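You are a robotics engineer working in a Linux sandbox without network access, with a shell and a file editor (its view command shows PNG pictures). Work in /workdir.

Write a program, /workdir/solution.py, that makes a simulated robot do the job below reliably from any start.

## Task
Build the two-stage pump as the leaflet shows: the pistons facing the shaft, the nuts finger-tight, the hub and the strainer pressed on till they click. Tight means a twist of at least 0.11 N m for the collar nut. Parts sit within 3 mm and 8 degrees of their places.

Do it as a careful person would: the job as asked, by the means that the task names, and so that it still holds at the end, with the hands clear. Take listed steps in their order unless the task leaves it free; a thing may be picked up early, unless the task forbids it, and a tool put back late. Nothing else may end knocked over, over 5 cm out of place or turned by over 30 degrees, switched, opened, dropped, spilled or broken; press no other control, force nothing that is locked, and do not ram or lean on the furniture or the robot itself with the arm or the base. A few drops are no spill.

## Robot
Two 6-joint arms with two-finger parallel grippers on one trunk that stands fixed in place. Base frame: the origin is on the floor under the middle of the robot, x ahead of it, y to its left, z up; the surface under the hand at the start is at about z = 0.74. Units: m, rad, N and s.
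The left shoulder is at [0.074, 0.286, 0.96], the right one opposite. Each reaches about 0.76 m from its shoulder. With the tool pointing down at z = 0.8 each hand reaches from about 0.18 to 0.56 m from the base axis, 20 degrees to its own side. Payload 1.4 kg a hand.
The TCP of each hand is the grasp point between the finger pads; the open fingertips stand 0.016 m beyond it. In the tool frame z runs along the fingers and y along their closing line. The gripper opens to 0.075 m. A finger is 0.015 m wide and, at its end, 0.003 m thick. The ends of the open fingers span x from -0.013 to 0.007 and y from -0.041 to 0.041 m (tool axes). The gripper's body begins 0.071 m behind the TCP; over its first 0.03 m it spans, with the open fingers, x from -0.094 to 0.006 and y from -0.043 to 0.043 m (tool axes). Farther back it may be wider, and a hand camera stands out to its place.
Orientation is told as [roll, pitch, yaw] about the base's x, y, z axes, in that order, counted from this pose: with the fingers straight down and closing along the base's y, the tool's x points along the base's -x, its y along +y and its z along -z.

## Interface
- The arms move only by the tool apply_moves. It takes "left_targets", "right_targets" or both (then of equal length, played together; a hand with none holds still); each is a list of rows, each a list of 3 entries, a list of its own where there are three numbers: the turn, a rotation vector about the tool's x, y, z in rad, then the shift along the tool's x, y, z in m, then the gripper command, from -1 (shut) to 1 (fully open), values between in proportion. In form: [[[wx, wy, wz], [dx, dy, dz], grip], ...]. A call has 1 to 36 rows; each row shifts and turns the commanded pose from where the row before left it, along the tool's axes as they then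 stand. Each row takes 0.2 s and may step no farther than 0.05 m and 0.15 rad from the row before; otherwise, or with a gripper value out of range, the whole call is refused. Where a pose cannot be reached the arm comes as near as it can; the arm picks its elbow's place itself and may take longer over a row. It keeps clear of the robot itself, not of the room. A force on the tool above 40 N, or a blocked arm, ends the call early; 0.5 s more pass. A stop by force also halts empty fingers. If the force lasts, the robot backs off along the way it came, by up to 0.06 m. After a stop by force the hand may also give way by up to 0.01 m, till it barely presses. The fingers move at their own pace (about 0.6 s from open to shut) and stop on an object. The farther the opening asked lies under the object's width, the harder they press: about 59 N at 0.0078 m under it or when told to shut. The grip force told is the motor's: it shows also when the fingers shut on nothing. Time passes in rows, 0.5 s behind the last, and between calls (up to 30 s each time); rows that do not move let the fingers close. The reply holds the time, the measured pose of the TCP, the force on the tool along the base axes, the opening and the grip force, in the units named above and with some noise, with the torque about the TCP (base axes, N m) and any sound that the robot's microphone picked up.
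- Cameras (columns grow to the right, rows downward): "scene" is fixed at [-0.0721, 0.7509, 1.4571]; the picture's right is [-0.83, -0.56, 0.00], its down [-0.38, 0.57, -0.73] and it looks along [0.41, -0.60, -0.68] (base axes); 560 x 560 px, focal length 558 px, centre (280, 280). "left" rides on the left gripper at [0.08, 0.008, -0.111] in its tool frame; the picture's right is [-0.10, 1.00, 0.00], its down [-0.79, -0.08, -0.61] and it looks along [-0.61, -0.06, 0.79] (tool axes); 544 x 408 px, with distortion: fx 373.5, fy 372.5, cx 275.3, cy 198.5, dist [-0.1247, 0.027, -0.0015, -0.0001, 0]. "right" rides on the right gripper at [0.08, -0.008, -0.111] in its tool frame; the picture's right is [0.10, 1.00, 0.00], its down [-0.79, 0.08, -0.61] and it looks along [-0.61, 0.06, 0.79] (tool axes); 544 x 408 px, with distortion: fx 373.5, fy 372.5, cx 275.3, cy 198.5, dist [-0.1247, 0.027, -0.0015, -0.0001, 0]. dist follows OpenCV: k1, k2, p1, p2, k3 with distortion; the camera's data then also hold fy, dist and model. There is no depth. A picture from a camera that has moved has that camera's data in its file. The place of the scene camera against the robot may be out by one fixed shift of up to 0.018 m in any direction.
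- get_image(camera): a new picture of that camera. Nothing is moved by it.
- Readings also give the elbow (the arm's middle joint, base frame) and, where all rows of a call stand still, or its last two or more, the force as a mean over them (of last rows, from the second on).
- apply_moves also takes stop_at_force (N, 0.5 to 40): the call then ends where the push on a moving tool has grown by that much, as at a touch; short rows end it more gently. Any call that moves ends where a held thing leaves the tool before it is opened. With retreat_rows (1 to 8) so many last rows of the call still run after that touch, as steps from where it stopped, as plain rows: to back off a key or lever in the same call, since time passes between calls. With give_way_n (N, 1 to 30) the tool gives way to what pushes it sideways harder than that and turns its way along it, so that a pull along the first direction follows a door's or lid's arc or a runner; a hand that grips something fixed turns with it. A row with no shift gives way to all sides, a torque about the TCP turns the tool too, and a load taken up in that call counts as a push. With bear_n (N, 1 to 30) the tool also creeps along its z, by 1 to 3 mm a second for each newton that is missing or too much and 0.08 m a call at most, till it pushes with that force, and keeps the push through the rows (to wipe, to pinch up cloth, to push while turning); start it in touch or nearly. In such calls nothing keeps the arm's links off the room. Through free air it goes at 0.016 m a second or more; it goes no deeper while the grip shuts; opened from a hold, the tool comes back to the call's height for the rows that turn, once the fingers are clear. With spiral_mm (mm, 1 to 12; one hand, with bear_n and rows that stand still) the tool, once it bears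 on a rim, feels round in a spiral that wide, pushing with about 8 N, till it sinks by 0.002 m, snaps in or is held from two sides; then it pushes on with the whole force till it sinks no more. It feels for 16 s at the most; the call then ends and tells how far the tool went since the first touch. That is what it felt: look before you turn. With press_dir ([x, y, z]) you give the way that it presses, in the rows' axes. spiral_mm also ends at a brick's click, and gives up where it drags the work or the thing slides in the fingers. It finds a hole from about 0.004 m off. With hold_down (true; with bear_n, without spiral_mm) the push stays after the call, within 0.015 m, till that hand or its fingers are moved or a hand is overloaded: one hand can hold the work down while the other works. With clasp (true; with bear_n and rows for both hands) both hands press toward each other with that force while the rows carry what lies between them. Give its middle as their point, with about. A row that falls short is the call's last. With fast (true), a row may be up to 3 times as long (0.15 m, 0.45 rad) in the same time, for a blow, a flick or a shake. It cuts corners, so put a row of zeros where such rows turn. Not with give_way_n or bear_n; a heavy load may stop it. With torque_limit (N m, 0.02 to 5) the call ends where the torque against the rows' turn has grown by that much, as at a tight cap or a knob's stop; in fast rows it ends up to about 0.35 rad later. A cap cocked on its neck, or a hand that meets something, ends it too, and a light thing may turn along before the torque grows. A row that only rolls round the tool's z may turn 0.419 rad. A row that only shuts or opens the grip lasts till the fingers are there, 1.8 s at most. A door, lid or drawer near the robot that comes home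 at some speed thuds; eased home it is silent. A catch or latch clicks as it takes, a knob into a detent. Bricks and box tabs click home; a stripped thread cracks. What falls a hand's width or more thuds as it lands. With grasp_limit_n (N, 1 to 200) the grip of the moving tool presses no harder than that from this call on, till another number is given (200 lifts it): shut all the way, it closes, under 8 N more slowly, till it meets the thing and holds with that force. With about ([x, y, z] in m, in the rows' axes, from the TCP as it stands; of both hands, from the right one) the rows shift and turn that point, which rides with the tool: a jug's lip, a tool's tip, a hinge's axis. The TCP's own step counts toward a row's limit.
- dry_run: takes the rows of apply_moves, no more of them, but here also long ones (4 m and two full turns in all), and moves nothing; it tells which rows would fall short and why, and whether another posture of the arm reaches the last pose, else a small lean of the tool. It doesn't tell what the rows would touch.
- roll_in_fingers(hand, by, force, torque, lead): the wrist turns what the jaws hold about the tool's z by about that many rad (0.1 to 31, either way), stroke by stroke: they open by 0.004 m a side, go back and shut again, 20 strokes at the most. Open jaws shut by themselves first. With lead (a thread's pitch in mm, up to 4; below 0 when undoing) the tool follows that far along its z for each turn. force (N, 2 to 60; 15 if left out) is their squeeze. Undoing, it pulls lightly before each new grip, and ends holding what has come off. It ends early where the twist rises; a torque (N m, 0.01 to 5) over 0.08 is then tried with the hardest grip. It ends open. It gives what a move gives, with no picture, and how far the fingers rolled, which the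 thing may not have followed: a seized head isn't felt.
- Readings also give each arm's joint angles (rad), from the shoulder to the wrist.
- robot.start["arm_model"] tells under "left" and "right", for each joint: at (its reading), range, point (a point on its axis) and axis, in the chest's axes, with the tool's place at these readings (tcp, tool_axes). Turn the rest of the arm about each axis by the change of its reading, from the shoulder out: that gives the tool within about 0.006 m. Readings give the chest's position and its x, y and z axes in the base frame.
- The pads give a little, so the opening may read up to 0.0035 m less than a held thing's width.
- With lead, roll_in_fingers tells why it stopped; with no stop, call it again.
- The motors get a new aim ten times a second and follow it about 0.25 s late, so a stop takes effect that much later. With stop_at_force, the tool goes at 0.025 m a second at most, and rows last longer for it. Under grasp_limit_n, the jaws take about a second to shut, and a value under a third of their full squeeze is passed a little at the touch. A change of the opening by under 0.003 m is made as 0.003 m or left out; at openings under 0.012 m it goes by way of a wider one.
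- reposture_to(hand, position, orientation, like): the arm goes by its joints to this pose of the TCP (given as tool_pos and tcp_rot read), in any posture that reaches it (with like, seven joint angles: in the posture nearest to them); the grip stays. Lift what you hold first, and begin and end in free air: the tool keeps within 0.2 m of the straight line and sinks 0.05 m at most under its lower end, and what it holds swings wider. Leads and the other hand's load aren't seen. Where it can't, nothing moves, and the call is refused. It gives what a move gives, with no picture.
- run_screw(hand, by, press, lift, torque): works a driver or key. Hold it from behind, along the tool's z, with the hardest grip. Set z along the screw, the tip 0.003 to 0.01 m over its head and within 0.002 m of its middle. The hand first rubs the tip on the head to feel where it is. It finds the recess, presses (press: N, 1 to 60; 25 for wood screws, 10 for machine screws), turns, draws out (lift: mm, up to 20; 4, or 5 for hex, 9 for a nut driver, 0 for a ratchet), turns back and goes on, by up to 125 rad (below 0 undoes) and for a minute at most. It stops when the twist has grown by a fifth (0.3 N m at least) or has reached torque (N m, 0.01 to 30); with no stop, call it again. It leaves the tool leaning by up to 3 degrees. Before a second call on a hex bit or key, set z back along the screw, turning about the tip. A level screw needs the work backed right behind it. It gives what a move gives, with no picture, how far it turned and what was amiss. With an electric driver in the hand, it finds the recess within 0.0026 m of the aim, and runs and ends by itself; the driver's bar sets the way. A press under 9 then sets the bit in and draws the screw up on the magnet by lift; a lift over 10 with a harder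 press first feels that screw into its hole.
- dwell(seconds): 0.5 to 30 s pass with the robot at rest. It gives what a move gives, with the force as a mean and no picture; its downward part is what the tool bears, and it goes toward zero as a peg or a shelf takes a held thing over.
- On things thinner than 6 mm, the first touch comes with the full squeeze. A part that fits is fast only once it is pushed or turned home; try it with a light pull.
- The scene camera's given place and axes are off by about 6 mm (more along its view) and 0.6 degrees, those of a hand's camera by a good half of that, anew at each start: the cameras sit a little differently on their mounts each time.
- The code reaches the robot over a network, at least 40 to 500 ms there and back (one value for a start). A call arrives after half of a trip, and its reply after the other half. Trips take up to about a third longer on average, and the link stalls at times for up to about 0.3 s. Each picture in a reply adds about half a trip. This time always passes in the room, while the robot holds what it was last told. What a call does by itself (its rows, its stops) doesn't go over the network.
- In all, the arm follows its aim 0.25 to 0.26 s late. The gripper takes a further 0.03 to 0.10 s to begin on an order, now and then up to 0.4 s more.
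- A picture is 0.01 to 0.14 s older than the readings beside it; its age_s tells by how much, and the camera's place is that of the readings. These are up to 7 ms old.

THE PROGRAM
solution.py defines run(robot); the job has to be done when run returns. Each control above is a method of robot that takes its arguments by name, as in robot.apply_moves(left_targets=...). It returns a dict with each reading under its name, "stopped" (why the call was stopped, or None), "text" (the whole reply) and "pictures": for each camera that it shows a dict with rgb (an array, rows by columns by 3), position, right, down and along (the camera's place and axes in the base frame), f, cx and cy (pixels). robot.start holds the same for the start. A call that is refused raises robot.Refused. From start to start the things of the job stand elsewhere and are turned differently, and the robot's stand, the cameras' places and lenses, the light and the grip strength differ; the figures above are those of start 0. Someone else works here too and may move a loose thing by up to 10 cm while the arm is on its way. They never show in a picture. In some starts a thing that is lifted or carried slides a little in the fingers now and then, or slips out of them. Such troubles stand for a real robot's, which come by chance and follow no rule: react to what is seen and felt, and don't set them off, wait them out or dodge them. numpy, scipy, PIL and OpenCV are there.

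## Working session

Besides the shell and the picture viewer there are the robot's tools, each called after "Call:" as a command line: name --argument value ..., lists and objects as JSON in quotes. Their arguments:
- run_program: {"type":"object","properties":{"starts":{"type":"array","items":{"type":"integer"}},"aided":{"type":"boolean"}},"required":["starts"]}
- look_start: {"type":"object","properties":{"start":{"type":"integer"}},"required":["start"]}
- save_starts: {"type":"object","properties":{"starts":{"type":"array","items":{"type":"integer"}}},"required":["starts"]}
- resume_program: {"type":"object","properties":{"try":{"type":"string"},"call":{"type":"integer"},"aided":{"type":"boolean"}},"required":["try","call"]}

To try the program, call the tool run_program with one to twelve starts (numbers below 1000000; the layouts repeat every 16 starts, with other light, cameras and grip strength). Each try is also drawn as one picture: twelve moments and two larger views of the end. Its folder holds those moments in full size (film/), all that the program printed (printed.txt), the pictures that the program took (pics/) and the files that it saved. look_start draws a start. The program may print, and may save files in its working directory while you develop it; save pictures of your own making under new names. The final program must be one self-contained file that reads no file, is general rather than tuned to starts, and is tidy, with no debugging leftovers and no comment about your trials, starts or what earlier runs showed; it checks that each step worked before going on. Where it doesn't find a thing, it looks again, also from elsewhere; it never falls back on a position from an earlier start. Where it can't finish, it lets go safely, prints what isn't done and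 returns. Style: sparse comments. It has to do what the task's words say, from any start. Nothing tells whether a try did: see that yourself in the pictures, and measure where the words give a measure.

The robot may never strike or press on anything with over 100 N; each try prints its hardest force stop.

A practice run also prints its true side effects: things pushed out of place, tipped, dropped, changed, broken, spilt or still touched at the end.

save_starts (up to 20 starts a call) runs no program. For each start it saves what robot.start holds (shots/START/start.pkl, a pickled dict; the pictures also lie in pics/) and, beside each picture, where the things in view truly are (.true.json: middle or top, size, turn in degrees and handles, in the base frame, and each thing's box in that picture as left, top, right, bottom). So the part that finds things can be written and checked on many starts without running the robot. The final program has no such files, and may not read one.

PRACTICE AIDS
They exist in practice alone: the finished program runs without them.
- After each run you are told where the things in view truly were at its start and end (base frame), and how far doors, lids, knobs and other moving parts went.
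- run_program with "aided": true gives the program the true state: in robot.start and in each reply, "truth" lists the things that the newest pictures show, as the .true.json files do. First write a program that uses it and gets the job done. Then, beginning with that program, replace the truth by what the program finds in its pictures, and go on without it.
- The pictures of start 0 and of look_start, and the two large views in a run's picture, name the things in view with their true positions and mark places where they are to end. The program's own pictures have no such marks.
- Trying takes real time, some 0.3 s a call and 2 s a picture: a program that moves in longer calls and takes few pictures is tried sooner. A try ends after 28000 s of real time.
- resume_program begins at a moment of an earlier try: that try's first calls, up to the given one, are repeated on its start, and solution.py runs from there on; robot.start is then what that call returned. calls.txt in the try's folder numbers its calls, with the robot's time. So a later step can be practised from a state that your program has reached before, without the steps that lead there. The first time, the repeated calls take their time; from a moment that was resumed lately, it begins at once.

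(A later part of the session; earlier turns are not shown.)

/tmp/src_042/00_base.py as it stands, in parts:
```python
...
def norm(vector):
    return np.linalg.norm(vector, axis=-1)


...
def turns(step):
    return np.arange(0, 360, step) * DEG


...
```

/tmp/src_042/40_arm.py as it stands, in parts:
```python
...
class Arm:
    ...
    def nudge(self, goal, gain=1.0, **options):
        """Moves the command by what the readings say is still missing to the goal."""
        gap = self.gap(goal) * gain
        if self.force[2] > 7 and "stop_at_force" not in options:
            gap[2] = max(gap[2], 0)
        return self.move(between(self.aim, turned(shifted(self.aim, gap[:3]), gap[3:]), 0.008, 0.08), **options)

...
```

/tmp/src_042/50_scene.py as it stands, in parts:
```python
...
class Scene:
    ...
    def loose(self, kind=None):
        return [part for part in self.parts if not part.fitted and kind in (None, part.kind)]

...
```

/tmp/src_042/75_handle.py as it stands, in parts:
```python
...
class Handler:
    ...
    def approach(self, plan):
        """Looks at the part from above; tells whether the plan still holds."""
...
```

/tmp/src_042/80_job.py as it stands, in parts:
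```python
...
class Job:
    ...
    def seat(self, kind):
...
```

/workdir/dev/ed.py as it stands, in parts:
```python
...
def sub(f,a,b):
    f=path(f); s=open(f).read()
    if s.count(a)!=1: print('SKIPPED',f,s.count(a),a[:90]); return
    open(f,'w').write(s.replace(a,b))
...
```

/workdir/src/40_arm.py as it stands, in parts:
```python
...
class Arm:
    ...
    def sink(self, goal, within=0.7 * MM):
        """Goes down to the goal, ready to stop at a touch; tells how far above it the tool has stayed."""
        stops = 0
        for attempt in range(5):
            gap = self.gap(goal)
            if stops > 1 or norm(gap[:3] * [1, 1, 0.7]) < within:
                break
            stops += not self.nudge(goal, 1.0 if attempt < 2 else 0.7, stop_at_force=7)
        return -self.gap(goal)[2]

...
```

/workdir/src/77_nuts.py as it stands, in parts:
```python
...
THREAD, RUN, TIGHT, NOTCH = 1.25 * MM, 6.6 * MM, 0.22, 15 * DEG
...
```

```bash
cd /workdir && cat src/75_handle.py
```

```text
# ---------------------------------------------------------------- taking, setting down and fitting one part

def squash(tool, middle, share):
    """How rubber gives way between the fingers."""
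    about = frame(middle, tool[:3, :3])
    return about @ np.diag([1 + share / 2, 1 - share, 1, 1]) @ inv(about)


class Handler:
    def __init__(self, survey, planner):
        self.survey, self.planner, self.scene, self.arms = survey, planner, survey.scene, survey.arms

    def see_part(self, arm, view, part, spread):
        """Fits a resting part and tells whether it may still be there; its error in height is put down to the arm."""
        others = self.survey.nearby(arm, view, [part])
        if view.clear(carry(part.pose, part.kind.crown), others).mean() < 0.3:
            note("  hidden")  #dbg
            return True
        fit = refit(view, part.kind, part.pose, others, spread)
        note("  part", fit.quality, fit.weakest, fit.count, fit.state * 1e3)  #dbg
        show(view, "part", [(view, part.kind.shape, fit.move @ part.pose, others)])  #dbg
        if fit.quality < 0.33 - glare(part.kind, not part.upright) / 2 or fit.count < 40:
            return False
        upright, part.pose = part.upright, fit.move @ part.pose
        if part.kind is PLATE:
            spin_plate(view, part, others)
        if upright:
            part.pose = shifted(part.pose, -Z * fit.state[2])
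            arm.offset = frame(-Z * fit.state[2]) @ arm.offset
        return True

    def see_held(self, arm, view, loose=False, needed=True):
        """Fits the part in the fingers, where it may have slid."""
        part, kind, pose = arm.load, arm.load.kind, view.tool @ arm.hold
        axis = pose[:3, 2]
        across = unit(np.cross(view.tool[:3, 1], axis))
        about = frame(carry(view.tool, Z * 0.01), np.c_[across, np.cross(axis, across), axis])
        others, spin, fits = self.survey.nearby(arm, view, [part]), 2 if kind.period else 0, []
        for share in (0, 0.04, 0.08) if kind is SPIDER else (0,):
            sights = [(view, kind.shape, squash(view.tool, carry(pose, kind.shape.middle), share) @ pose, others)]
            fits.append((Fit(sights, about, sizes((1.2, 0.4, 1.2), (0.3, 0.8, spin)), (5, 3, 2)), sights))
        note("  squash", [pair[0].quality for pair in fits]) if kind is SPIDER else 0  #dbg
        fit, sights = max(fits, key=lambda pair: pair[0].quality)
        slid = best_fit(sights, about, sizes((2.5, 0.4, 2.5), (0.3, 0.8, spin)), (5, 3, 2), scatter(sizes((1.5, 0, 2), 0), 6))
        sigma = sizes((3, 2, 3), (15, 5, 8)) if loose else sizes((3, 0.5, 4), (0.5, 6, 2 * spin))
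        wide = best_fit(sights, about, sigma, (10, 6, 3, 2), scatter(sigma, 24 if loose or fit.quality < 0.4 else 4))
        note("  held", fit.quality, fit.count, fit.state * 1e3, "slid", slid.quality, "wide", wide.quality, wide.state * 1e3)  #dbg
        for other in (slid, wide):
            if other.quality > fit.quality + 0.04 + (0.004 if loose else 0.012) * norm(other.state[3:5]) / DEG:
                fit = other
        part.pose = fit.move @ pose
        if kind is PLATE:
            part.pose = Fit([(view, PLATE_HOLES, part.pose, others + [(PLATE_BOSS, part.pose)])], part.pose,
                            sizes(0, (0, 0, 2)), (5, 3, 2)).move @ part.pose
        show(view, "held", [(view, kind.shape, part.pose, others)])  #dbg
        if fit.quality > 0.25:
            arm.hold = inv(view.tool) @ part.pose
        elif needed:
            raise Trouble(f"the {kind.name} isn't seen in the hand")
        return fit.quality > 0.25

    def see_fitted(self, arm, view, part):
        """Follows a fitted part, which may lean and turn in its play."""
        kind, others = part.kind, self.survey.nearby(arm, view, [part])
        if kind is SHAFT and not self.scene.fitted(ECCENTRIC):
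            spin_shaft(view, part, others)
        sigma = sizes(0.3, (0.7, 0.7, 4 if kind.period else 0))
        starts = [sizes(0, (0, 0, turn)) for turn in ((0, 9, -9, 18) if kind in (IDLER, HUB) else (0,))]
        if kind is NUT:
            sigma = sizes((0.3, 0.3, 4), (0, 0, 20))
            starts = [sizes((0, 0, drop), (0, 0, turn)) for drop in (0, -2.5) for turn in (0, 20, -20)]
        fit = best_fit([(view, kind.shape, part.pose, others)], part.pose, sigma, (6, 3, 2), starts)
        note("  fitted", kind.name, fit.quality, fit.count, fit.state * 1e3, untwist(inv(self.scene.pump) @ fit.move @ part.pose) * 1e3)  #dbg
        show(view, "fitted", [(view, kind.shape, fit.move @ part.pose, others)])  #dbg
        if kind is NUT and fit.quality < 0.5 and self.askew(view, part, others, fit.quality):
            return False
        if fit.quality > 0.3:
            part.pose = fit.move @ part.pose
        return fit.quality > 0.3

    def askew(self, view, nut, others, square):
        """Tells whether a nut only hangs on its stud's tip, and then counts it as loose again."""
        tip = frame(np.r_[nut.pose[:2, 3], self.scene.on_pump(z=95)[2, 3]])
        pose = flat(*tip[:2, 3], tip[2, 3] - 2.5 * MM)
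        starts = [untwist(frame(rotation=rot(np.r_[polar(tilt * DEG, way), 0]) @ rot(Z * spin * DEG)))
                  for tilt in (9, 26) for way in turns(45) for spin in (-15, 15)]
        fit = best_fit([(view, NUT.shape, pose, others)], tip, sizes(1.5, (25, 25, 30)), (8, 5, 3, 2), starts)
        middle = carry(inv(pose) @ fit.move @ pose, NUT.shape.middle)
        note("  askew", fit.quality, middle * 1e3, tilt_of(fit.move @ pose) / DEG)  #dbg
        if fit.quality > max(square + 0.12, 0.42) and norm(middle[:2]) > 1.6 * MM:
            nut.pose, nut.fitted = fit.move @ pose, False
            self.scene.sort_out()
        return not nut.fitted

    def approach(self, plan):
        """Looks at the part from above; tells whether the plan still holds."""
        arm, part, scene = plan.arm, plan.part, self.scene
        relief, pose, opening = scene.relief(), part.pose @ plan.grasp.pose, plan.grasp.opening + 0.03
        self.survey.make_way(arm, relief)
        least = max(relief.rise(pose[None], hand_cloud(min(opening, SPAN)), MARGIN)[0], 0) + HEADROOM
        above = [shifted(pose, Z * height) for height in np.linspace(max(least + 0.007, 0.045), least, 5)]
        arm.travel(above[np.argmax(np.minimum(arm.chain.solve(above)[1], -0.02))], relief, opening)
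        view = arm.look()
        self.survey.locate(arm, view)
        seen = take_stock(view, scene, close=True)
        show(view, "stock", [(view, *other.solid, ()) for other in scene.loose()])  #dbg
        note("  seen", [other.kind.name for other in seen], gaps((part.pose @ plan.grasp.pose)[None], pose[None])[0] * 1e3)  #dbg
        if part not in scene.parts or part not in seen and not self.see_part(arm, view, part, 5):
            part.belief *= part in seen
            scene.sort_out()
            self.survey.search(part.kind, part.middle)
            return False
        cost = pose_costs(arm, part.kind, part.pose[None], [plan.grasp], scene.relief([part]))[0, 0]
        moved = gaps((part.pose @ plan.grasp.pose)[None], pose[None])[0]
        return cost < plan.cost + 0.8 and norm(moved[:3]) < 0.02 and norm(moved[3:]) < 0.25

    def hover(self, arm, part, grasp):
        """Brings the fingertips just over the part and looks at it closely; gives the pose of the grasp."""
        pose = part.pose @ grasp.pose
        arm.failures.append(pose)
        height = max(self.scene.relief().rise(pose[None], hand_cloud(grasp.opening), 8)[0], 0) + 5 * MM
        arm.grip = grip_for(grasp.opening)
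        arm.nudge(shifted(pose, Z * height))
        for _ in range(2):
            if not self.see_part(arm, arm.look(), part, 2.5):
                raise Trouble(f"the {part.kind.name} isn't where it was")
            pose = part.pose @ grasp.pose
            far = norm(arm.gap(pose)[:2]) > 4 * MM
            arm.settle(shifted(pose, Z * height), MM, 3)
            if not far:
                break
        return pose

    def grab(self, arm, part, grasp):
        pose = self.hover(arm, part, grasp)
        if arm.sink(pose) > 2.5 * MM:
            raise Trouble(f"the fingers meet something by the {part.kind.name}")
        hold, squeeze = inv(arm.pose) @ part.pose, 6 if part.kind is SPIDER else 200
        hold[1, 3] = inv(grasp.pose)[1, 3]
        tips_over = grasp.skew and abs((grasp.slant @ hold)[1, 3]) < 6 * MM
        arm.shut(min(squeeze, 8) if tips_over else squeeze)
        note("  closed", arm.opening * 1e3, grasp.width * 1e3, grasp.skew * 1e3, untwist(inv(arm.pose) @ part.pose @ grasp.pose) * 1e3, arm.force)  #dbg
        under, over = (8 if part.kind is SPIDER else 6) * MM, grasp.skew + (3 if part.upright else 5.5) * MM
        if not max(grasp.width - under, 1.5 * MM) < arm.opening < grasp.width + over:
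            arm.open(grasp.opening)
            self.withdraw(arm, part)
            self.survey.review(part)
            raise Trouble(f"the fingers miss the {part.kind.name}")
        arm.take(part, hold, grasp)
        arm.shift(Z * 0.012)
        if arm.squeeze < squeeze:
            arm.shut(squeeze)
            note("  squeezed", arm.opening * 1e3)  #dbg
        arm.check_load()
        if grasp.skew and arm.opening < grasp.width + grasp.skew / 2 - MM:
            arm.hold = grasp.slant @ hold
        self.see_held(arm, arm.look(), loose=grasp.price > 0.9)
        arm.failures.pop()

    def drag(self, arm, part, hook, way):
        arm.sink(shifted(self.hover(arm, part, hook), Z * 4 * MM), MM)
        arm.press(3, 0.008)
        start = arm.pose
        arm.press(2, aims=between(arm.aim, shifted(arm.aim, way), 0.006))
        note("  dragged", way * 1e3, (arm.pose - start)[:3, 3] * 1e3, (start - part.pose @ hook.pose)[:3, 3] * 1e3, arm.force, sounds(arm))  #dbg
        part.pose, part.range = shifted(part.pose, (arm.pose - start)[:3, 3] * [1, 1, 0]), 0.3
        self.scene.sort_out()
        arm.relax()
        self.withdraw(arm, part)

    @staticmethod
    def withdraw(arm, part):
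        rise = Relief([carry(part.pose, part.kind.skin)]).rise(arm.pose[None], arm.cloud(), 8)[0]
        arm.rise(max(rise, 0) + 8 * MM)

    def release(self, arm):
        part = arm.load
        arm.relax()
        part.pose = arm.pose @ arm.hold
        arm.open(arm.passing)
        arm.load = None
        self.withdraw(arm, part)

    def set_down(self, arm, goal):
        part, relief = arm.load, self.scene.relief([arm.load])
        arm.travel(shifted(goal, Z * 0.015) @ inv(arm.hold), relief)
        seen = self.see_held(arm, arm.look(), needed=False)
        arm.settle(shifted(goal, Z * 0.008) @ inv(arm.hold), 2 * MM)
        arm.press(4, 0.014)
        arm.check_load()
        note("  down", self.height(arm, goal) * 1e3)  #dbg
        self.release(arm)
        part.pose = shifted(goal, (part.pose[:3, 3] - goal[:3, 3]) * [1, 1, 0])
        part.belief, part.range, part.spins = 5.0, 0.3, 0.0
        self.scene.sort_out()
        if not (seen and part.upright):
            self.doubt(part)

    def doubt(self, part):
        """Notes that a part may have rolled on since it was let go."""
        part.belief = 0.9
        self.scene.astray.add(part.kind)
        self.scene.sort_out()

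    def let_go(self, arm):
        """Lowers what the arm holds onto whatever is under it."""
        part = arm.load
        for _ in range(2):
            arm.press(4, 0.08)
        self.release(arm)
        self.doubt(part)

    def put_aside(self, arm, seat=None):
        """Sets down what the arm holds, upright if it can."""
        part, planner = arm.load, self.planner
        plan = seat and seat.kind is part.kind and planner.place(arm, *planner.stages(part, seat))
        plan = plan or planner.place(arm, *planner.stands(part))
        plan = plan or planner.place(arm, *planner.stands(part, tilt_of(arm.pose @ arm.hold)))
        if plan:
            self.set_down(arm, plan.goal)
        else:
            self.let_go(arm)

    def fetch(self, seat, parts=None):
        """Ends with a part held so that it can go to the seat. Given parts are only stood where that is easy."""
        for _ in range(10):
            if not self.scene.loose(seat.kind):
                self.survey.search(seat.kind, self.scene.pump[:3, 3])
            loose = self.scene.loose(seat.kind)
            in_the_way = [part for part in loose if self.scene.by_pump(part, 0.07)]
            if not (plan := self.planner.choose(seat, parts or in_the_way or loose, not parts)):
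                self.survey.review((parts or in_the_way or loose)[0])
                raise Trouble(f"no way is found to take the {seat.kind.name}")
            arm, part, way = plan.arm, plan.part, (plan.goal - plan.part.pose)[:3, 3]
            note(part.kind.name, arm.side, plan.cost, plan.final, "tool", (part.pose @ plan.grasp.pose)[2, :2] / -DEG, part.middle, plan.grasp.width * 1e3)  #dbg
            if not self.approach(plan):
                if parts and part not in self.scene.parts:
                    return None
                continue
            if not plan.grasp.width:
                self.drag(arm, part, plan.grasp, way)
                continue
            self.grab(arm, part, plan.grasp)
            direct = plan.final and self.planner.place(arm, seat.goals, leeway=seat.leeway)
            if direct:
                return direct
            planned = not plan.final and self.planner.place(arm, plan.goal[None])
            if planned and planned.cost < plan.cost:
                self.set_down(arm, plan.goal)
            else:
                self.put_aside(arm, seat)
            if parts and part in parts and part.upright:
                return None
        raise Trouble(f"the {seat.kind.name} can't be taken")

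    @staticmethod
    def height(arm, goal):
        return (arm.pose @ arm.hold)[2, 3] - goal[2, 3] + max(arm.force[2], 0) / RIGIDITY

    def sight(self, arm, seat):
        """Sees pump, held part and seat anew; gives the goal."""
        arm.check_load()
        view = arm.look()
        self.survey.locate(arm, view)
        self.see_held(arm, view)
        if seat.kind is SHAFT:
            spin_shaft(view, arm.load, self.survey.nearby(arm, view, [arm.load]))
            arm.hold = inv(view.tool) @ arm.load.pose
            self.see_held(arm, view)
        if seat.anchor:
            before = seat.anchor.pose
            self.see_fitted(arm, view, seat.anchor)
            seat.follow(seat.anchor.pose @ inv(before))
        return seat.nearest(arm.load.pose)

    def align(self, arm, seat, offset, within):
        """Brings the held part to that offset from its seat, by what the camera sees of both."""
        for _ in range(3):
            goal = self.sight(arm, seat)
            gap = gaps(shifted(goal, offset)[None], (arm.pose @ arm.hold)[None])[0]
            note("  align", gap * 1e3)  #dbg
            if norm(gap[:2]) < within and norm(gap[3:]) < 25 * within:
                break
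            arm.settle(shifted(goal, offset) @ inv(arm.hold), 0.7 * within, 4)
            if norm(gap[:2]) < 2 * within and norm(gap[3:]) < 50 * within:
                break
        return goal

    def lower(self, arm, goal, short):
        """Presses lightly for as long as the part sinks; tells whether it has come near enough to the goal."""
        before = np.inf
        while before - 1.5 * MM > (height := self.height(arm, goal)) > short + 2.5 * MM:
            before = height
            arm.press(6, height)
            arm.check_load()
            note("  press", self.height(arm, goal) * 1e3, gaps(goal[None], (arm.pose @ arm.hold)[None])[0] * 1e3, arm.force, sounds(arm))  #dbg
        return height <= short + 2.5 * MM

    def mesh(self, arm, seat, goal):
        """Twists the shaft to and fro on the idler's teeth; failing that, the seat is turned for the next try."""
        arm.press(6, aims=[turned(arm.aim, Z * angle, goal[:3, 3]) for angle in np.r_[0:16:4, 16:-16:-4, -16:1:4] * DEG])
        note("  mesh", self.height(arm, goal) * 1e3, arm.force, sounds(arm))  #dbg
        if self.lower(arm, goal, seat.short):
            return True
        seat.goals = seat.goals @ flat(yaw=SHAFT.period / 4)
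        return False

    def insert(self, arm, seat, goal):
        """Lowers the held part till it bears on its seat; gives the goal. Later tries allow for the hand's drift
        on its way down, and aim a little long or short, as the camera judges distance least well."""
        part, relief = arm.load, self.scene.relief([arm.load])
        height = max(relief.rise(goal[None], part.kind.cloud, 4)[0], seat.mouth) + 7 * MM
        arm.travel(shifted(goal, Z * height) @ inv(arm.hold), relief)
        goal, height = self.align(arm, seat, Z * height, 1.2 * MM), seat.mouth + 3 * MM
        arm.sink(shifted(goal, Z * height) @ inv(arm.hold))
        ahead, drift = unit((goal - arm.pose @ arm.mount)[:3, 3] * [1, 1, 0]), np.zeros(3)
        for attempt, beyond in enumerate(np.array([0, 0, 1.2, -1.2, 2.4, -2.4]) * MM):
            height = max(height, self.height(arm, goal))
            goal = self.align(arm, seat, Z * height + ahead * beyond - drift, 0.5 * MM)
            if self.lower(arm, goal, seat.short):
                return goal
            miss = (arm.pose @ arm.hold - goal)[:3, 3] * [1, 1, 0] - ahead * beyond
            drift += 0.7 * miss * (norm(miss) < 3.5 * MM)
            if part.kind is SHAFT and self.mesh(arm, seat, goal):
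                return goal
            arm.press(8 + 3 * (attempt % 3), spiral_mm=2 + min(attempt, 3))
            note("  spiral", self.height(arm, goal) * 1e3, arm.force, sounds(arm))  #dbg
            if self.lower(arm, goal, seat.short):
                return goal
            height = self.height(arm, goal) + 3 * MM
            arm.relax()
            arm.shift(Z * 4 * MM)
        raise Trouble(f"the {part.kind.name} doesn't go into its place")

    def push(self, part, width, force):
        """Pushes a fitted part home with the fingertips `width` apart; gives the arm that did."""
        top, others = part.kind.height / MM, self.scene.relief([part])
        grasps = [grasp for pitch in PITCHES for grasp in Grip(width, top, top + 8, slack=0).grasps(turns(15), pitch * DEG)]
        poses, plans = part.pose @ poses_of(grasps), []
        for arm in self.arms:
            cost = pose_costs(arm, part.kind, part.pose[None], grasps, others)[0] + 0.3 * norm(gaps(poses, arm.pose[None]))
            plans.append(Plan(cost.min(), arm, part, grasps[cost.argmin()], poses[cost.argmin()]))
        if not (plan := cheapest(plans)):
            raise Failure(f"no hand has room to push the {part.kind.name} home")
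        arm, relief, above = plan.arm, self.scene.relief(), shifted(plan.goal, Z * 0.012)
        self.survey.make_way(arm, relief)
        arm.travel(above, relief, width * MM)
        self.survey.locate(arm, arm.look())
        arm.settle(above, MM, 3)
        arm.press(force, 0.012)
        height = max(arm.force[2], 0) / RIGIDITY - arm.gap(plan.goal)[2]
        note("  pushed", height * 1e3, arm.force, sounds(arm))  #dbg
        arm.relax()
        arm.rise(0.015)
        if height > 2.5 * MM:
            raise Trouble(f"the {part.kind.name} isn't home")
        return arm

    def inspect(self, part, arm):
        """Looks at a fitted part, from elsewhere if need be; tells whether it has stayed in its place."""
        survey, relief = self.survey, self.scene.relief()
        rise = max(relief.rise(arm.aim[None], hand_cloud(SPAN), 6)[0] + 5 * MM, 0)
        arm.travel(shifted(arm.aim, Z * rise), relief, SPAN)
        for yaw in (None, 0, 50, -50):
            if view := arm.look() if yaw is None else survey.peek(arm, part.middle, yaw, 0.91):
                survey.locate(arm, view)
                if self.see_fitted(arm, view, part) or not part.fitted:
                    return part.fitted
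        self.scene.lose(part)
        survey.search(part.kind, part.middle)
        return False

    def recover(self):
        """Frees the hands after a mishap."""
        for arm in self.arms:
            part = arm.load
            if part and arm.holding:
                self.put_aside(arm)
            elif part:
                arm.load, part.pose = None, arm.pose @ arm.hold
                self.scene.lose(part)
                arm.rise(0.05)
                self.survey.search(part.kind, part.middle)
            rise = self.scene.relief().rise(arm.pose[None], arm.cloud(), MARGIN)[0]
            if rise > 0:
                arm.rise(rise + HEADROOM)
```

```bash
cd /workdir && cat src/77_nuts.py src/80_job.py; cat dev/ed.py
```

```text
# ---------------------------------------------------------------- running a nut down its stud

THREAD, RUN, TIGHT, NOTCH = 1.25 * MM, 6.6 * MM, 0.22, 15 * DEG
STROKES = [NUT.grips[0].grasps([30 * DEG], pitch * DEG)[0] for pitch in PITCHES + [-12]]


class Spanner:
    """Turns a nut with the fingers, in strokes about the stud. Angles count clockwise from a stroke's beginning."""

    def __init__(self, handler, nut, level):
        self.handler, self.nut, self.level, self.free = handler, nut, level, True

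    def choose(self):
        """Picks the arm, its lean and the longest stroke for which it has room."""
        handler, nut = self.handler, self.nut
        others, options = handler.scene.relief([nut]), []
        places = np.array([nut.pose @ flat(yaw=-k * NOTCH) for k in range(24)])
        for arm in handler.arms:
            cost = pose_costs(arm, NUT, places, STROKES, others)
            for notches, price in ((12, 0.0), (8, 0.3), (4, 1.2)):
                worst = np.max([np.roll(cost, -k, 0) for k in range(notches + 1)], 0) + price
                options.append((worst.min(), arm, notches, *np.unravel_index(worst.argmin(), worst.shape)))
        cost, self.arm, notches, first, grasp = min(options, key=lambda option: option[0])
        if cost == np.inf:
            raise Failure("no hand has room to turn the nut")
        self.sweep, self.grasp, self.yaw = notches * NOTCH, STROKES[grasp], yaw_of(places[first])
        self.angle, self.bias = -first % 4 * NOTCH, np.zeros(3)
        note("spanner", self.arm.side, cost, notches * 15, "pitch", self.grasp.pose[2, 0] / -DEG)  #dbg

    @property
    def height(self):
        return self.nut.pose[2, 3] - self.level

    def tool(self, angle, sunk=0.0):
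        x, y, z = self.nut.pose[:3, 3]
        return flat(x, y, max(z - sunk, self.level), self.yaw - angle) @ self.grasp.pose

    def see(self):
        view = self.arm.look()
        self.handler.survey.locate(self.arm, view)
        if not self.handler.see_fitted(self.arm, view, self.nut):
            raise Trouble("the nut isn't seen on its thread")

    def reach(self):
        arm, relief = self.arm, self.handler.scene.relief()
        self.handler.survey.make_way(arm, relief)
        arm.travel(shifted(self.tool(self.angle), Z * 0.017), relief, self.grasp.opening)
        self.see()
        arm.settle(shifted(self.tool(self.angle), Z * 0.014), MM, 3)
        if arm.sink(self.tool(self.angle), MM) > 3 * MM:
            raise Trouble("the fingers meet something by the nut")
        self.bias = (arm.aim[:3, 3] - arm.pose[:3, 3]) / 2

    def arc(self, start, end, step, sunk=0.0):
        count = int(abs(end - start) / step) + 1
        return [shifted(self.tool(angle, sunk), self.bias) for angle in np.linspace(start, end, count + 1)[1:]]

    def spin(self, turn):
        """Quick strokes, each with a light push, while the nut is still well above its seat."""
        aims, grips = [self.arm.aim], []
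        for stroke in range(max(int(turn / self.sweep), 1)):
            sunk = THREAD * (stroke + 1) * self.sweep / math.tau
            fore, back = self.arc(self.angle, self.sweep, 0.425, sunk + 0.5 * MM), self.arc(self.sweep, 0, 0.425, sunk)
            aims += aims[-1:] + fore + 2 * fore[-1:] + back
            grips += [-1] * (len(fore) + 2) + [grip_for(self.grasp.opening)] * (len(back) + 1)
            self.angle = 0.0
        if not self.arm.move(aims[1:], grips, fast=True):
            raise Trouble("the nut doesn't run freely")
        self.bias += self.arm.gap(self.tool(0, sunk))[:3] / 2

    def pull(self):
        """A slow stroke; tells how far it went before the twist stopped it, or 0 if the fingers slip on a fast nut."""
        arm, start = self.arm, self.angle
        fore = [arm.aim] + self.arc(start, self.sweep, 0.14)
        arm.move(fore, [-1] * len(fore), torque_limit=TIGHT)
        self.angle = self.sweep / 2 + yaw_of(self.tool(self.sweep / 2) @ inv(arm.pose))
        sunk = min(THREAD * (self.angle - start) / math.tau, self.height - 1.6 * MM)
        self.nut.pose = shifted(self.nut.pose, -Z * max(sunk, 0))
        note("  pull", start / DEG, self.angle / DEG, arm.opening * 1e3, np.array(arm.reply[arm.side + "_wrist_torque"]), arm.force, arm.reply["stopped"], sounds(arm))  #dbg
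        if arm.opening < 9 * MM:
            arm.open(self.grasp.opening)
            raise Trouble("the fingers have lost the nut")
        if arm.reply[arm.side + "_wrist_torque"][2] > 1.5 * TIGHT:
            return 0.0
        return self.angle - start if "torque" in (arm.reply["stopped"] or "") else np.inf

    def regrip(self):
        start, self.angle = self.angle, wrap(self.angle, 60 * DEG)
        back = [self.arm.aim] + self.arc(start, self.angle, 0.425)
        self.arm.move(back, [grip_for(self.grasp.opening)] * len(back), fast=True)
        self.bias += self.arm.gap(self.tool(self.angle))[:3] / 2

    def finish(self):
        """Slow strokes till the twist stops two in a row, the second one at once."""
        before = np.inf
        for _ in range(int((3 + max(self.height, 0) / THREAD) * math.tau / self.sweep) + 4):
            went = self.pull()
            if before < np.inf and went < 12 * DEG:
                return True
            before = went
            if self.angle > self.sweep - 20 * DEG:
                self.regrip()
        return False

    def tighten(self):
        self.choose()
        self.reach()
        self.level = max(self.level, self.nut.pose[2, 3] - RUN)
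        note("  first", self.height * 1e3, (self.level - self.handler.scene.on_pump(z=86)[2, 3]) * 1e3)  #dbg
        while self.free and (before := self.height) > 2.4 * MM:
            self.free = False
            self.spin(min((before - 1.6 * MM) / THREAD, 2) * math.tau)
            self.see()
            self.free = self.height < before - 0.25 * MM
            note("  spun", self.height * 1e3, self.bias * 1e3, self.arm.reply["time_s"])  #dbg
        tight = self.finish()
        self.arm.open(self.grasp.opening)
        self.see()
        self.arm.shift(Z * 0.017)
        note("  tight", tight, self.height * 1e3)  #dbg
        if not tight or self.height > 4 * MM:
            raise Trouble("the nut isn't tight on the carrier")
# ---------------------------------------------------------------- the leaflet's steps

STEPS = [IDLER, SHAFT, PLATE, ECCENTRIC, PISTON, PISTON, PISTON, CARRIER, NUT, NUT, NUT,
         BEARING, SPACER, HUB, STRAINER, SPIDER]
SNAPPING = (HUB, STRAINER)
PUSHES = {BEARING: (22, 12), SPIDER: (8, 14), HUB: (22, 30), STRAINER: (12, 30)}  # fingertips' span (mm), force (N)


class Job:
    def __init__(self, robot):
        self.scene = Scene()
        self.arms = [Arm(robot, side, self.scene) for side in ("left", "right")]
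        self.survey = Survey(self.arms, self.scene)
        self.planner = Planner(self.arms, self.scene)
        self.handler = Handler(self.survey, self.planner)
        self.done, self.placed, self.spanner, self.considered = 0, None, None, []
        self.mishaps = (Trouble, robot.Refused, ValueError, IndexError, cv2.error)

    def persist(self, action, *arguments):
        """Runs an action, and again after each mishap."""
        for _ in range(8):
            try:
                self.handler.recover()
                return action(*arguments)
            except self.mishaps as trouble:
                print(f"Trying again: {trouble}.")
                note("TROUBLE", trouble, "" if isinstance(trouble, Trouble) else __import__("traceback").format_exc())  #dbg
                reason = trouble
        raise Failure(reason)

    def seat(self, kind):
        on, fitted = self.scene.on_pump, self.scene.fitted
        if kind is IDLER:
            return Seat(kind, [on(0, -30, 21, yaw) for yaw in turns(30)], 15)
        if kind is SHAFT:
            mesh = 18 * DEG - yaw_of(inv(self.scene.pump) @ fitted(IDLER)[0].pose)
            return Seat(kind, [on(0, 0, 21, mesh + yaw) for yaw in turns(36)], 15, anchor=fitted(IDLER)[0])
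        if kind is PLATE:
            return Seat(kind, [on(0, 0, 45.8)], 49.4)
        shaft = (fitted(SHAFT) + [Part(SHAFT, on(z=21))])[0]
        if kind is ECCENTRIC:
            return Seat(kind, [shaft.pose @ flat(1.5 * MM, 0, 42.6 * MM, yaw) for yaw in turns(36)], 13, anchor=shaft)
        if kind is PISTON:
            angle = STUDS[::-1][len(fitted(kind))]
            return Seat(kind, [on(*polar(STUD_RING, angle), 52.8, angle)], 42.4, 0.3)
        if kind is CARRIER:
            return Seat(kind, [on(0, 0, 78.7, yaw) for yaw in turns(120)], 17)
        if kind is NUT:
            angle = STUDS[::-1][len(fitted(kind))]
            return Seat(kind, [on(*polar(STUD_RING, angle), 86, yaw) for yaw in turns(15)], 9, 6)
        if kind is STRAINER:
            return Seat(kind, [on(-88, 0, 32.6, yaw) for yaw in turns(15)], 13, 4)
        if kind is SPIDER:
            hub = (fitted(HUB) + [Part(HUB, on(z=107))])[0]
            return Seat(kind, [hub.pose @ flat(0, 0, 13 * MM, yaw) for yaw in turns(60)], 12, 5, 5, hub)
        level, *travel = {BEARING: (65.3, 22.6, 10, 9), SPACER: (76.2, 11.5), HUB: (86, 14, 6)}[kind]
        return Seat(kind, [shaft.pose @ flat(0, 0, level * MM, yaw) for yaw in turns(15)], *travel, anchor=shaft)

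    def gather(self):
        """Fetches the parts that the growing pump would shut in; each is considered once."""
        while parts := [part for part in self.scene.loose() if part not in self.considered]:
            self.considered.append(parts[0])
            with contextlib.suppress(Failure):
                self.persist(self.bring_near, parts[0])

    def bring_near(self, part):
        if part in self.scene.loose() and self.planner.shut_in(part):
            note("GATHER", part.kind.name)  #dbg
            self.handler.fetch(self.seat(part.kind), [part])

    def notches(self, arm, poses):
        """By how many notches the hand can turn the held nut clockwise from each of the poses."""
        places = np.array([pose @ flat(yaw=-k * NOTCH) for pose in poses for k in range(1, 9)])
        cost = pose_costs(arm, NUT, places, [Grasp(inv(arm.hold), 0.013, 0.021)], self.scene.relief([arm.load]))
        return np.cumprod(cost.reshape(-1, 8) < 6, 1).sum(1)

    def start_thread(self, arm, seat, start):
        """Sets the nut on its stud and turns it as far as the hand easily goes; gives its pose once it holds."""
        handler = self.handler
        for _ in range(3):
            if plan := self.planner.place(arm, seat.goals, -0.4 * np.minimum(self.notches(arm, seat.goals), 6)):
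                start = plan.goal
            goal = handler.insert(arm, seat, start)
            slide = gaps(goal[None], (arm.pose @ arm.hold)[None])[0, :3] * [1, 1, 0]
            if norm(slide) > 2.5 * MM:
                arm.shift(slide)
                arm.press(6, 0.003)
                note("  slid", handler.height(arm, goal) * 1e3, gaps(goal[None], (arm.pose @ arm.hold)[None])[0] * 1e3, arm.force)  #dbg
            if count := self.notches(arm, [arm.pose @ arm.hold])[0]:
                arm.move([turned(arm.aim, -Z * (k + 1) * NOTCH, goal[:3, 3]) for k in range(count)], torque_limit=TIGHT)
            pose = flat(*goal[:2, 3], goal[2, 3] + handler.height(arm, goal), yaw_of(arm.pose @ arm.hold))
            if arm.tug():
                return pose
            arm.rise(0.012)
            arm.check_load()
            handler.see_held(arm, arm.look(), loose=True)
        raise Trouble("the nut doesn't take the thread")

    def install(self, kind):
        """Puts a part in its place; gives it and the arm that did."""
        handler, seat = self.handler, self.seat(kind)
        plan = handler.fetch(seat)
        arm, part = plan.arm, plan.part
        arm.heard = ""
        goal = (self.start_thread if kind is NUT else handler.insert)(arm, seat, plan.goal)
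        for force in (28, 30, 30) if kind in SNAPPING else () if kind is NUT else (10,):
            arm.press(force, 0.01 * (kind in SNAPPING))
            note("  home", handler.height(arm, goal) * 1e3, arm.force, sounds(arm))  #dbg
            if arm.clicked:
                break
        if kind in SNAPPING and not arm.clicked:
            arm.relax()
            handler.see_held(arm, arm.look(), loose=True)
            if handler.height(arm, goal) > 7 * MM:
                raise Trouble(f"the {kind.name} stands on the rim of its place")
        handler.release(arm)
        part.pose, part.fitted = goal, True
        self.scene.astray.clear()
        self.scene.sort_out()
        return part, arm

    def step(self, kind):
        """Fits one part; after a mishap it goes on from where things stand."""
        handler = self.handler
        if not (self.placed and self.placed[0].fitted and handler.inspect(*self.placed)):
            self.placed = self.install(kind)
            self.spanner = Spanner(handler, self.placed[0], self.scene.on_pump(z=86)[2, 3]) if kind is NUT else None
        part, arm = self.placed
        if kind is NUT:
            self.spanner.tighten()
        else:
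            if kind in PUSHES and not (kind in SNAPPING and arm.clicked):
                arm = handler.push(part, *PUSHES[kind])
            if not handler.inspect(part, arm):
                raise Trouble(f"the {kind.name} isn't in its place")
        self.done, self.placed = self.done + 1, None

    def build(self):
        self.survey.calibrate()
        self.survey.find_parts()
        for kind in STEPS:
            self.gather()
            self.persist(self.step, kind)

    def clear_off(self):
        """Lets go of everything and takes both hands away from the work."""
        for arm in self.arms:
            for way in (self.handler.put_aside, self.handler.let_go):
                if arm.load and arm.holding:
                    with contextlib.suppress(*self.mishaps):
                        way(arm)
            arm.load = None
        for arm in self.arms:
            for relief in [self.survey.cover()] + ([self.scene.relief()] if self.scene.parts else []):
                with contextlib.suppress(*self.mishaps):
                    self.survey.park(arm, relief)


def run(robot):
    job = Job(robot)
    job = dbg_start(job)  #dbg
    try:
        job.build()
        print("The pump is built.")
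    except (Failure, *job.mishaps) as reason:
        print(f"Stopped: {reason}. Not done: {', '.join(kind.name for kind in STEPS[job.done:])}.")
    finally:
        job.clear_off()
import os
def path(f):
    f=f if f.endswith('.py') else f+'.py'
    return '/workdir/src/'+f if not f.startswith(('dev','/')) else os.path.join('/workdir',f)
def sub(f,a,b):
    f=path(f); s=open(f).read()
    if s.count(a)!=1: print('SKIPPED',f,s.count(a),a[:90]); return
    open(f,'w').write(s.replace(a,b))
def span(f,a,b,new):
    f=path(f); s=open(f).read()
    if s.count(a)!=1: print('SKIPPED',f,s.count(a),a[:90]); return
    i=s.index(a); j=s.index(b,i) if b else len(s); open(f,'w').write(s[:i]+new+s[j:])
```

```bash
cd /workdir/dev && cat > /tmp/e.py <<'EOF'
from ed import *
sub('40_arm','''        for attempt in range(5):
            gap = self.gap(goal)
            if stops > 1 or norm(gap[:3] * [1, 1, 0.7]) < within:
                break
            stops += not self.nudge(goal, 1.0 if attempt < 2 else 0.7, stop_at_force=7)
''','''        for attempt, gain in enumerate((1, 1, 0.7, 0.7, 0.5, 0.5, 0.5)):
            if stops > 1 or norm(self.gap(goal)[:3] * [1, 1, 0.7]) < within * (1 + 0.6 * max(attempt - 2, 0)):
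                break
            stops += not self.nudge(goal, gain, stop_at_force=7)
''')
sub('80_job',"for yaw in turns(15)], 9, 6)","for yaw in turns(15)], 9, 5)")
sub('77_nuts',"> 1.5 * TIGHT","> 1.2 * TIGHT")
sub('75_handle','''        for _ in range(10):
            if not self.scene.loose(seat.kind):''','''        watched = None
        for _ in range(10):
            if not self.scene.loose(seat.kind):''')
sub('75_handle','''            if not self.approach(plan):
                if parts and part not in self.scene.parts:
                    return None
                continue
''','''            gap = arm.gap(part.pose @ plan.grasp.pose)
            there = watched == (arm, part) and norm(gap[:2]) < 0.015 and norm(gap[3:]) < 0.3
            watched = None if there or self.approach(plan) else (arm, part)
            if watched and parts and part not in self.scene.parts:
                return None
            if watched:
                continue
''')
EOF
python /tmp/e.py 2>&1 || PYTHONPATH=. python /tmp/e.py; cd ..; cat src/60_plan.py
```

```text
Traceback (most recent call last):
  File "/tmp/e.py", line 1, in <module>
    from ed import *
ModuleNotFoundError: No module named 'ed'
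# ---------------------------------------------------------------- choosing arm, grasp and pose

PITCHES = [0, 7, 14, 20, 25, 29, 33, 40]
BARE = Relief()


class Seat:
    """Where a part belongs. On its way down it has to find a hole or pin `mouth` mm above the goal. A light push
    may leave it `short` mm above the goal, and the fingers may be held up by `leeway` mm. The goals move with the
    `anchor`, if there is one."""

    def __init__(self, kind, goals, mouth, short=2.5, leeway=0, anchor=None):
        self.kind, self.goals, self.anchor = kind, np.array(goals), anchor
        self.mouth, self.short, self.leeway = mouth * MM, short * MM, leeway * MM

    def nearest(self, pose):
        return self.goals[norm(gaps(self.goals, pose[None])).argmin()]

    def follow(self, change):
        if self.kind is SHAFT:
            self.goals = self.goals @ flat(yaw=-yaw_of(change))
        else:
            self.goals = change @ self.goals


class Plan:
    def __init__(self, cost, arm, part, grasp, goal):
        self.cost, self.arm, self.part, self.grasp, self.goal, self.final = cost, arm, part, grasp, goal, False


def cheapest(plans):
    return min((plan for plan in plans if plan and plan.cost < np.inf), key=lambda plan: plan.cost, default=None)


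@functools.cache
def level_grasps(kind):
    grip, grasps = kind.grips[0], []
    for pitch in PITCHES + [-12, -24]:
        grasps += grip.grasps(grip.yaws, pitch * DEG)
        grasps += grip.grasps(grip.yaws, pitch * DEG, rise=5 * MM, price=0.4) * (kind is PISTON)
    return grasps


@functools.cache
def rough_grasps(kind):
    """Also shallow, steep and lopsided ones, which do for fetching a part from an awkward place."""
    grasps, first = list(level_grasps(kind)), kind.grips[0]
    for pitch in (46, 52, 60, -36):
        grasps += first.grasps(first.yaws, pitch * DEG)
    for grip in kind.grips:
        for flip in (0, math.pi)[:1 if len(grip.yaws) > 30 else 2]:
            for pitch in (0, 14, 26, 38, -14):
                for rise in (0, 11.5 * MM - grip.low)[:1 + (grip.low < 10 * MM)]:
                    grasps += grip.grasps(grip.yaws, pitch * DEG, 0, flip, rise, 1.0)
        for flip in (0, math.pi):
            for pitch in (0, 14, 26, 36, -14, -26):
                for roll in (7, 13, 20, 27, 33):
                    grasps += grip.grasps(grip.yaws, pitch * DEG, roll * DEG, flip, 0, 1.5 + (roll / 22) ** 2)
    return grasps


@functools.cache
def hooks(kind):
    """Poses with the shut fingertips in the part's bore."""
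    grasps = []
    for pitch in (0, 14, 26, 36, -14, -26):
        for roll in (0, 12, 20, 27, 33, 39, -12, -20, -27, -33, -39):
            rotation = rot(X * roll * DEG) @ rot(-Y * pitch * DEG) @ DOWN
            hook = Grasp(frame(Z * (kind.bore - 2 * MM) - rotation[:, 2] * TIP, rotation), 0.0, 0.0, (roll / 30) ** 2)
            grasps += [hook.moved(flat(yaw=yaw)) for yaw in turns(15)]
    return grasps


def grasps_of(part, rough=False):
    if part.upright:
        return rough_grasps(part.kind) if rough else level_grasps(part.kind)
    if tilt_of(part.pose) < 30 * DEG:
        return rough_grasps(part.kind)
    grasps = [grasp for grip in part.kind.grips for grasp in grip.side_grasps(-part.pose[2, :3])]
    own = Relief([carry(part.pose, part.kind.skin)])
    free = crowding(part.pose @ poses_of(grasps), [grasp.opening + MM for grasp in grasps], own) < np.inf
    return [grasp for grasp, able in zip(grasps, free) if able] + rough_grasps(part.kind) * (tilt_of(part.pose) < 1)


def poses_of(grasps):
    return np.array([grasp.pose for grasp in grasps]).reshape(-1, 4, 4)


def lean_cost(poses):
    pitch = np.arcsin(np.clip(-poses[:, 2, 0], -1, 1))
    return np.where(pitch < -0.02, 0.3 + np.abs(pitch / (36 * DEG)) ** 2, np.abs(pitch / (28 * DEG)) ** 2.3)


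def strain(arm, poses, lift=0.0):
    """A cost for nearing the arm's limits at the poses and up to `lift` above them; infinite beyond them."""
    joints, room = arm.chain.solve(poses)
    able = np.flatnonzero(room > 0)
    if len(able) and np.any(lift):
        raised = poses[able].copy()
        raised[:, 2, 3] += np.broadcast_to(lift, len(poses))[able]
        room[able] = np.minimum(room[able], arm.chain.solve(raised, joints[able])[1] + 0.03)
    awkward = 0.08 * joints[:, 5] ** 2 + 0.5 * (joints[:, 4] - 1.57) ** 2
    return np.where(room > 0, 4 * np.maximum(0.3 - room, 0) + awkward, np.inf)


def crowding(poses, openings, relief, leeway=0.0):
    """A cost for how near the hand comes to things at the poses; infinite where it would touch."""
    cost = np.where(relief.rise(poses, BODY_SKIN, 6) < leeway - 4 * MM, 0.0, np.inf)
    for side, skin in FINGER_SKINS.items():
        fingers = poses.copy()
        fingers[:, :3, 3] += poses[:, :3, 1] * side * np.reshape(openings, (-1, 1)) / 2
        for margin, price in ((1.5, np.inf), (3, 1.0), (6, 0.4), (10, 0.15)):
            able = np.flatnonzero(np.isfinite(cost))
            cost[able[relief.rise(fingers[able], skin, margin) > leeway]] += price
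    return cost


def bare_costs(place, grasps):
    """The cost of each grasp for a part at that place on an empty table, whatever the arm."""
    poses = place @ poses_of(grasps)
    return lean_cost(poses) + crowding(poses, [grasp.opening for grasp in grasps], BARE) + 99 * (poses[:, 2, 2] > -0.4)


def pose_costs(arm, kind, places, grasps, others, leeway=0.0):
    """For each place of a part (rows) and each grasp (columns), the cost of having the hand there."""
    poses = (places[:, None] @ poses_of(grasps)).reshape(-1, 4, 4)
    cost = np.full(len(poses), np.inf)
    away = poses[:, :2, 3] - arm.chain.shoulder[:2]
    spin = np.arctan2(-poses[:, 0, 1], poses[:, 1, 1]) - np.arctan2(away[:, 1], away[:, 0])
    able = np.flatnonzero((poses[:, 2, 2] < -0.4) & (np.cos(spin) > -0.6) & (norm(away - 0.25 * poses[:, :2, 2]) < 0.56))
    lift = np.repeat(others.rise(places, kind.cloud, MARGIN), len(grasps))[able]
    cost[able] = strain(arm, poses[able], np.maximum(lift, 0.02) + HEADROOM) + lean_cost(poses[able])
    able = np.flatnonzero(np.isfinite(cost))
    cost[able] += crowding(poses[able], np.tile([grasp.opening for grasp in grasps], len(places))[able], others, leeway)
    for failure in arm.failures:
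        gap = gaps(poses[able], failure[None])
        cost[able] += 1.2 * (norm(gap[:, :2]) < 0.02) * (norm(gap[:, 3:]) < 0.4)
    return cost.reshape(len(places), len(grasps))


class Planner:
    def __init__(self, arms, scene):
        self.arms, self.scene = arms, scene

    @staticmethod
    def picks(arm, part, grasps, others):
        """Those of the grasps by which the arm can take the part, the cheapest first, and their costs."""
        cost = pose_costs(arm, part.kind, part.pose[None], grasps, others)[0] + [grasp.price for grasp in grasps]
        able = np.flatnonzero(np.isfinite(cost))
        eyes = (part.pose @ poses_of([grasps[k] for k in able]) @ arm.mount)[:, :3, 3]
        near, far = (others.hides(eyes + Z * height, part.middle + Z * 4 * MM) for height in (0.018, 0.045))
        cost[able] += 0.6 * near + 0.6 * far + 2.8 * (near & far)
        order = able[np.argsort(cost[able])]
        return [grasps[k] for k in order], cost[order]

    def effort(self, part, others, rough=True):
        return min(min(self.picks(arm, part, grasps_of(part, rough), others)[1], default=np.inf) for arm in self.arms)

    def move(self, part, goals, extra=0.0, leeway=0.0, most=200, rough=False):
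        """The cheapest way to take the part to one of the goals, each of which has its own extra cost."""
        others, plans = self.scene.relief([part]), []
        for arm in self.arms:
            grasps, picks = self.picks(arm, part, grasps_of(part, rough), others)
            if len(grasps) and len(goals):
                best = np.argsort(picks + bare_costs(goals[0], grasps))[:most]
                grasps, picks = [grasps[k] for k in best], picks[best]
                cost = pose_costs(arm, part.kind, goals, grasps, others, leeway) + picks + np.reshape(extra, (-1, 1))
                goal, grasp = np.unravel_index(cost.argmin(), cost.shape)
                plans.append(Plan(cost.min(), arm, part, grasps[grasp], goals[goal]))
        return cheapest(plans)

    def place(self, arm, goals, extra=0.0, leeway=0.0):
        """The cheapest goal for what the arm holds, as it holds it."""
        part, grasp = arm.load, Grasp(inv(arm.hold), arm.width, arm.passing - MM)
        if len(goals) == 0:
            return None
        cost = pose_costs(arm, part.kind, goals, [grasp], self.scene.relief([part]), leeway)[:, 0] + extra
        return cheapest([Plan(cost.min(), arm, part, grasp, goals[cost.argmin()])])

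    def stands(self, part, tilt=0.0):
        """Poses on free table at that tilt, with a cost for each."""
        spots, room = self.scene.free_spots(part)
        reach = norm(spots[:, None] - [arm.chain.shoulder[:2] for arm in self.arms])
        cost = 20 * np.maximum(0.06 - room, 0) + 5 * np.abs(reach - 0.36).min(1) + norm(spots - part.middle[:2]) / 2
        chosen = []
        for bias in (0, 8 * np.maximum(reach.max(1) - 0.42, 0), 4 * norm(spots - part.middle[:2])):
            for _ in range(min(4, len(spots))):
                chosen.append(np.argmin(cost + bias + 9 * (norm(spots[:, None] - spots[chosen]) < 0.05).any(1)))
        yaws, rest = turns(30), part.kind.rest(righted(part.pose, tilt) if tilt else np.eye(3))
        poses = [flat(*spots[k], TABLE, yaw) @ rest for k in chosen for yaw in yaws]
        return np.array(poses).reshape(-1, 4, 4), np.repeat(cost[chosen], len(yaws))

    def stages(self, part, seat):
        """Upright poses on free table, with the cost of going on from each to the seat."""
        kind, others, grasps = part.kind, self.scene.relief([part]), level_grasps(part.kind)
        stands, cost = self.stands(part)
        rest = np.full(len(stands), np.inf)
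        for arm in self.arms if len(stands) else ():
            seating = pose_costs(arm, kind, seat.goals, grasps, others, seat.leeway).min(0)
            best = np.argsort(seating)[:16]
            rest = np.minimum(rest, (pose_costs(arm, kind, stands, [grasps[k] for k in best], others) + seating[best]).min(1))
        best = np.argsort(cost + rest)[:min(70, np.isfinite(rest).sum())]
        return stands[best], (cost + rest)[best]

    def staging(self, part, seat):
        return self.move(part, *self.stages(part, seat), most=40, rough=True)

    def dragging(self, part, _):
        """The cheapest way to drag a flat part straight over the table to where it is easier to take."""
        kind, others, plans = part.kind, self.scene.relief([part]), []
        if not (kind.bore and part.upright):
            return None
        steps = polar(np.arange(1, 13)[:, None] * 0.012, turns(15))
        places = np.array([frame(np.r_[step, 0]) @ part.pose for step in steps.reshape(-1, 2)])
        free = np.cumprod((others.rise(places, kind.cloud, 4.5) < 2 * MM).reshape(steps.shape[:2]), 0).ravel() > 0
        onward = np.full(len(places), np.inf)
        for arm in self.arms:
            onward[free] = np.minimum(onward[free], pose_costs(arm, kind, places[free], level_grasps(kind)[::3], others).min(1))
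        for arm in self.arms:
            for hook, price in list(zip(*self.picks(arm, part, hooks(kind), others)))[:24]:
                way = np.full(len(places), np.inf)
                way[free] = pose_costs(arm, kind, places[free], [hook], others)[:, 0] + hook.price
                way = np.maximum.accumulate(np.maximum(way, price).reshape(steps.shape[:2])) + 6 * norm(steps)
                cost = way.ravel() + onward
                plans.append(Plan(cost.min(), arm, part, hook, places[cost.argmin()]))
        return cheapest(plans)

    def tipping(self, part, _):
        """The cheapest way to turn a tumbled part so far that it will fall on toward upright."""
        tilt = tilt_of(part.pose) - 70 * DEG
        if tilt > (0.6 if part.kind in (SHAFT, STRAINER) else 0.1):
            return self.move(part, *self.stands(part, tilt), most=24)
        return None

    def relaying(self, part, _):
        """The cheapest way to lay a lying part where it is easier to stand up."""
        (stands, cost), others = self.stands(part, tilt_of(part.pose)), self.scene.relief([part])
        if tilt_of(part.pose) < 30 * DEG or len(stands) == 0:
            return None
        grasps = grasps_of(Part(part.kind, stands[0]))
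        effort = bare_costs(stands[0], grasps) + bare_costs(flat(z=TABLE), grasps) + [grasp.price for grasp in grasps]
        righting = [grasps[k] for k in np.argsort(effort)[:24]]
        cost += np.min([pose_costs(arm, part.kind, stands, righting, others).min(1, initial=np.inf) for arm in self.arms], 0)
        return self.move(part, stands, cost, most=24)

    def clearing(self, part, _):
        """The cheapest way to set aside a neighbour that keeps the hand off the part."""
        plans, now = [], self.effort(part, self.scene.relief([part]))
        for other in self.scene.loose():
            if now > 3 and other is not part and other.kind is not BOARD and norm(other.middle - part.middle) < 0.2:
                then = self.effort(part, self.scene.relief([part, other]))
                if then < now - 2:
                    stands, cost = self.stands(other, tilt_of(other.pose) * (not other.upright))
                    far = norm(stands[:, :2, 3] - part.middle[:2]) > 0.15
                    plans.append(self.move(other, stands[far], cost[far] + then, most=24, rough=True))
        return cheapest(plans)

    def shut_in(self, part):
        """Whether a loose part would be hard to take once the pump has grown."""
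        grid = slab(-0.06, 0.06, -0.06, 0.06, 0.103)
        built = [carry(self.scene.pump, grid[norm(grid[:, :2]) < 0.06]), carry(self.scene.on_pump(z=107), HUB.skin)]
        now = self.scene.relief([part])
        later = Relief(built, now)
        return (part.kind not in (BOARD, IDLER, SHAFT) and self.effort(part, later, False) > 3
                and self.effort(part, later) > max(self.effort(part, now) + 1, 4))

    def choose(self, seat, parts, direct=True):
        """The next move toward filling the seat with one of the parts."""
        best = cheapest(self.move(part, seat.goals, leeway=seat.leeway) for part in parts if direct and part.upright)
        if best:
            best.final = True
        detours = {self.staging: 2.0, self.dragging: 3.5, self.clearing: 6.0, self.tipping: 8.0, self.relaying: 16.0}
        for detour, price in detours.items():
            if not best or best.cost > price + 2:
                plan = cheapest(detour(part, seat) for part in parts)
                if plan:
                    plan.cost += price
                    best = cheapest([best, plan])
        return best
```

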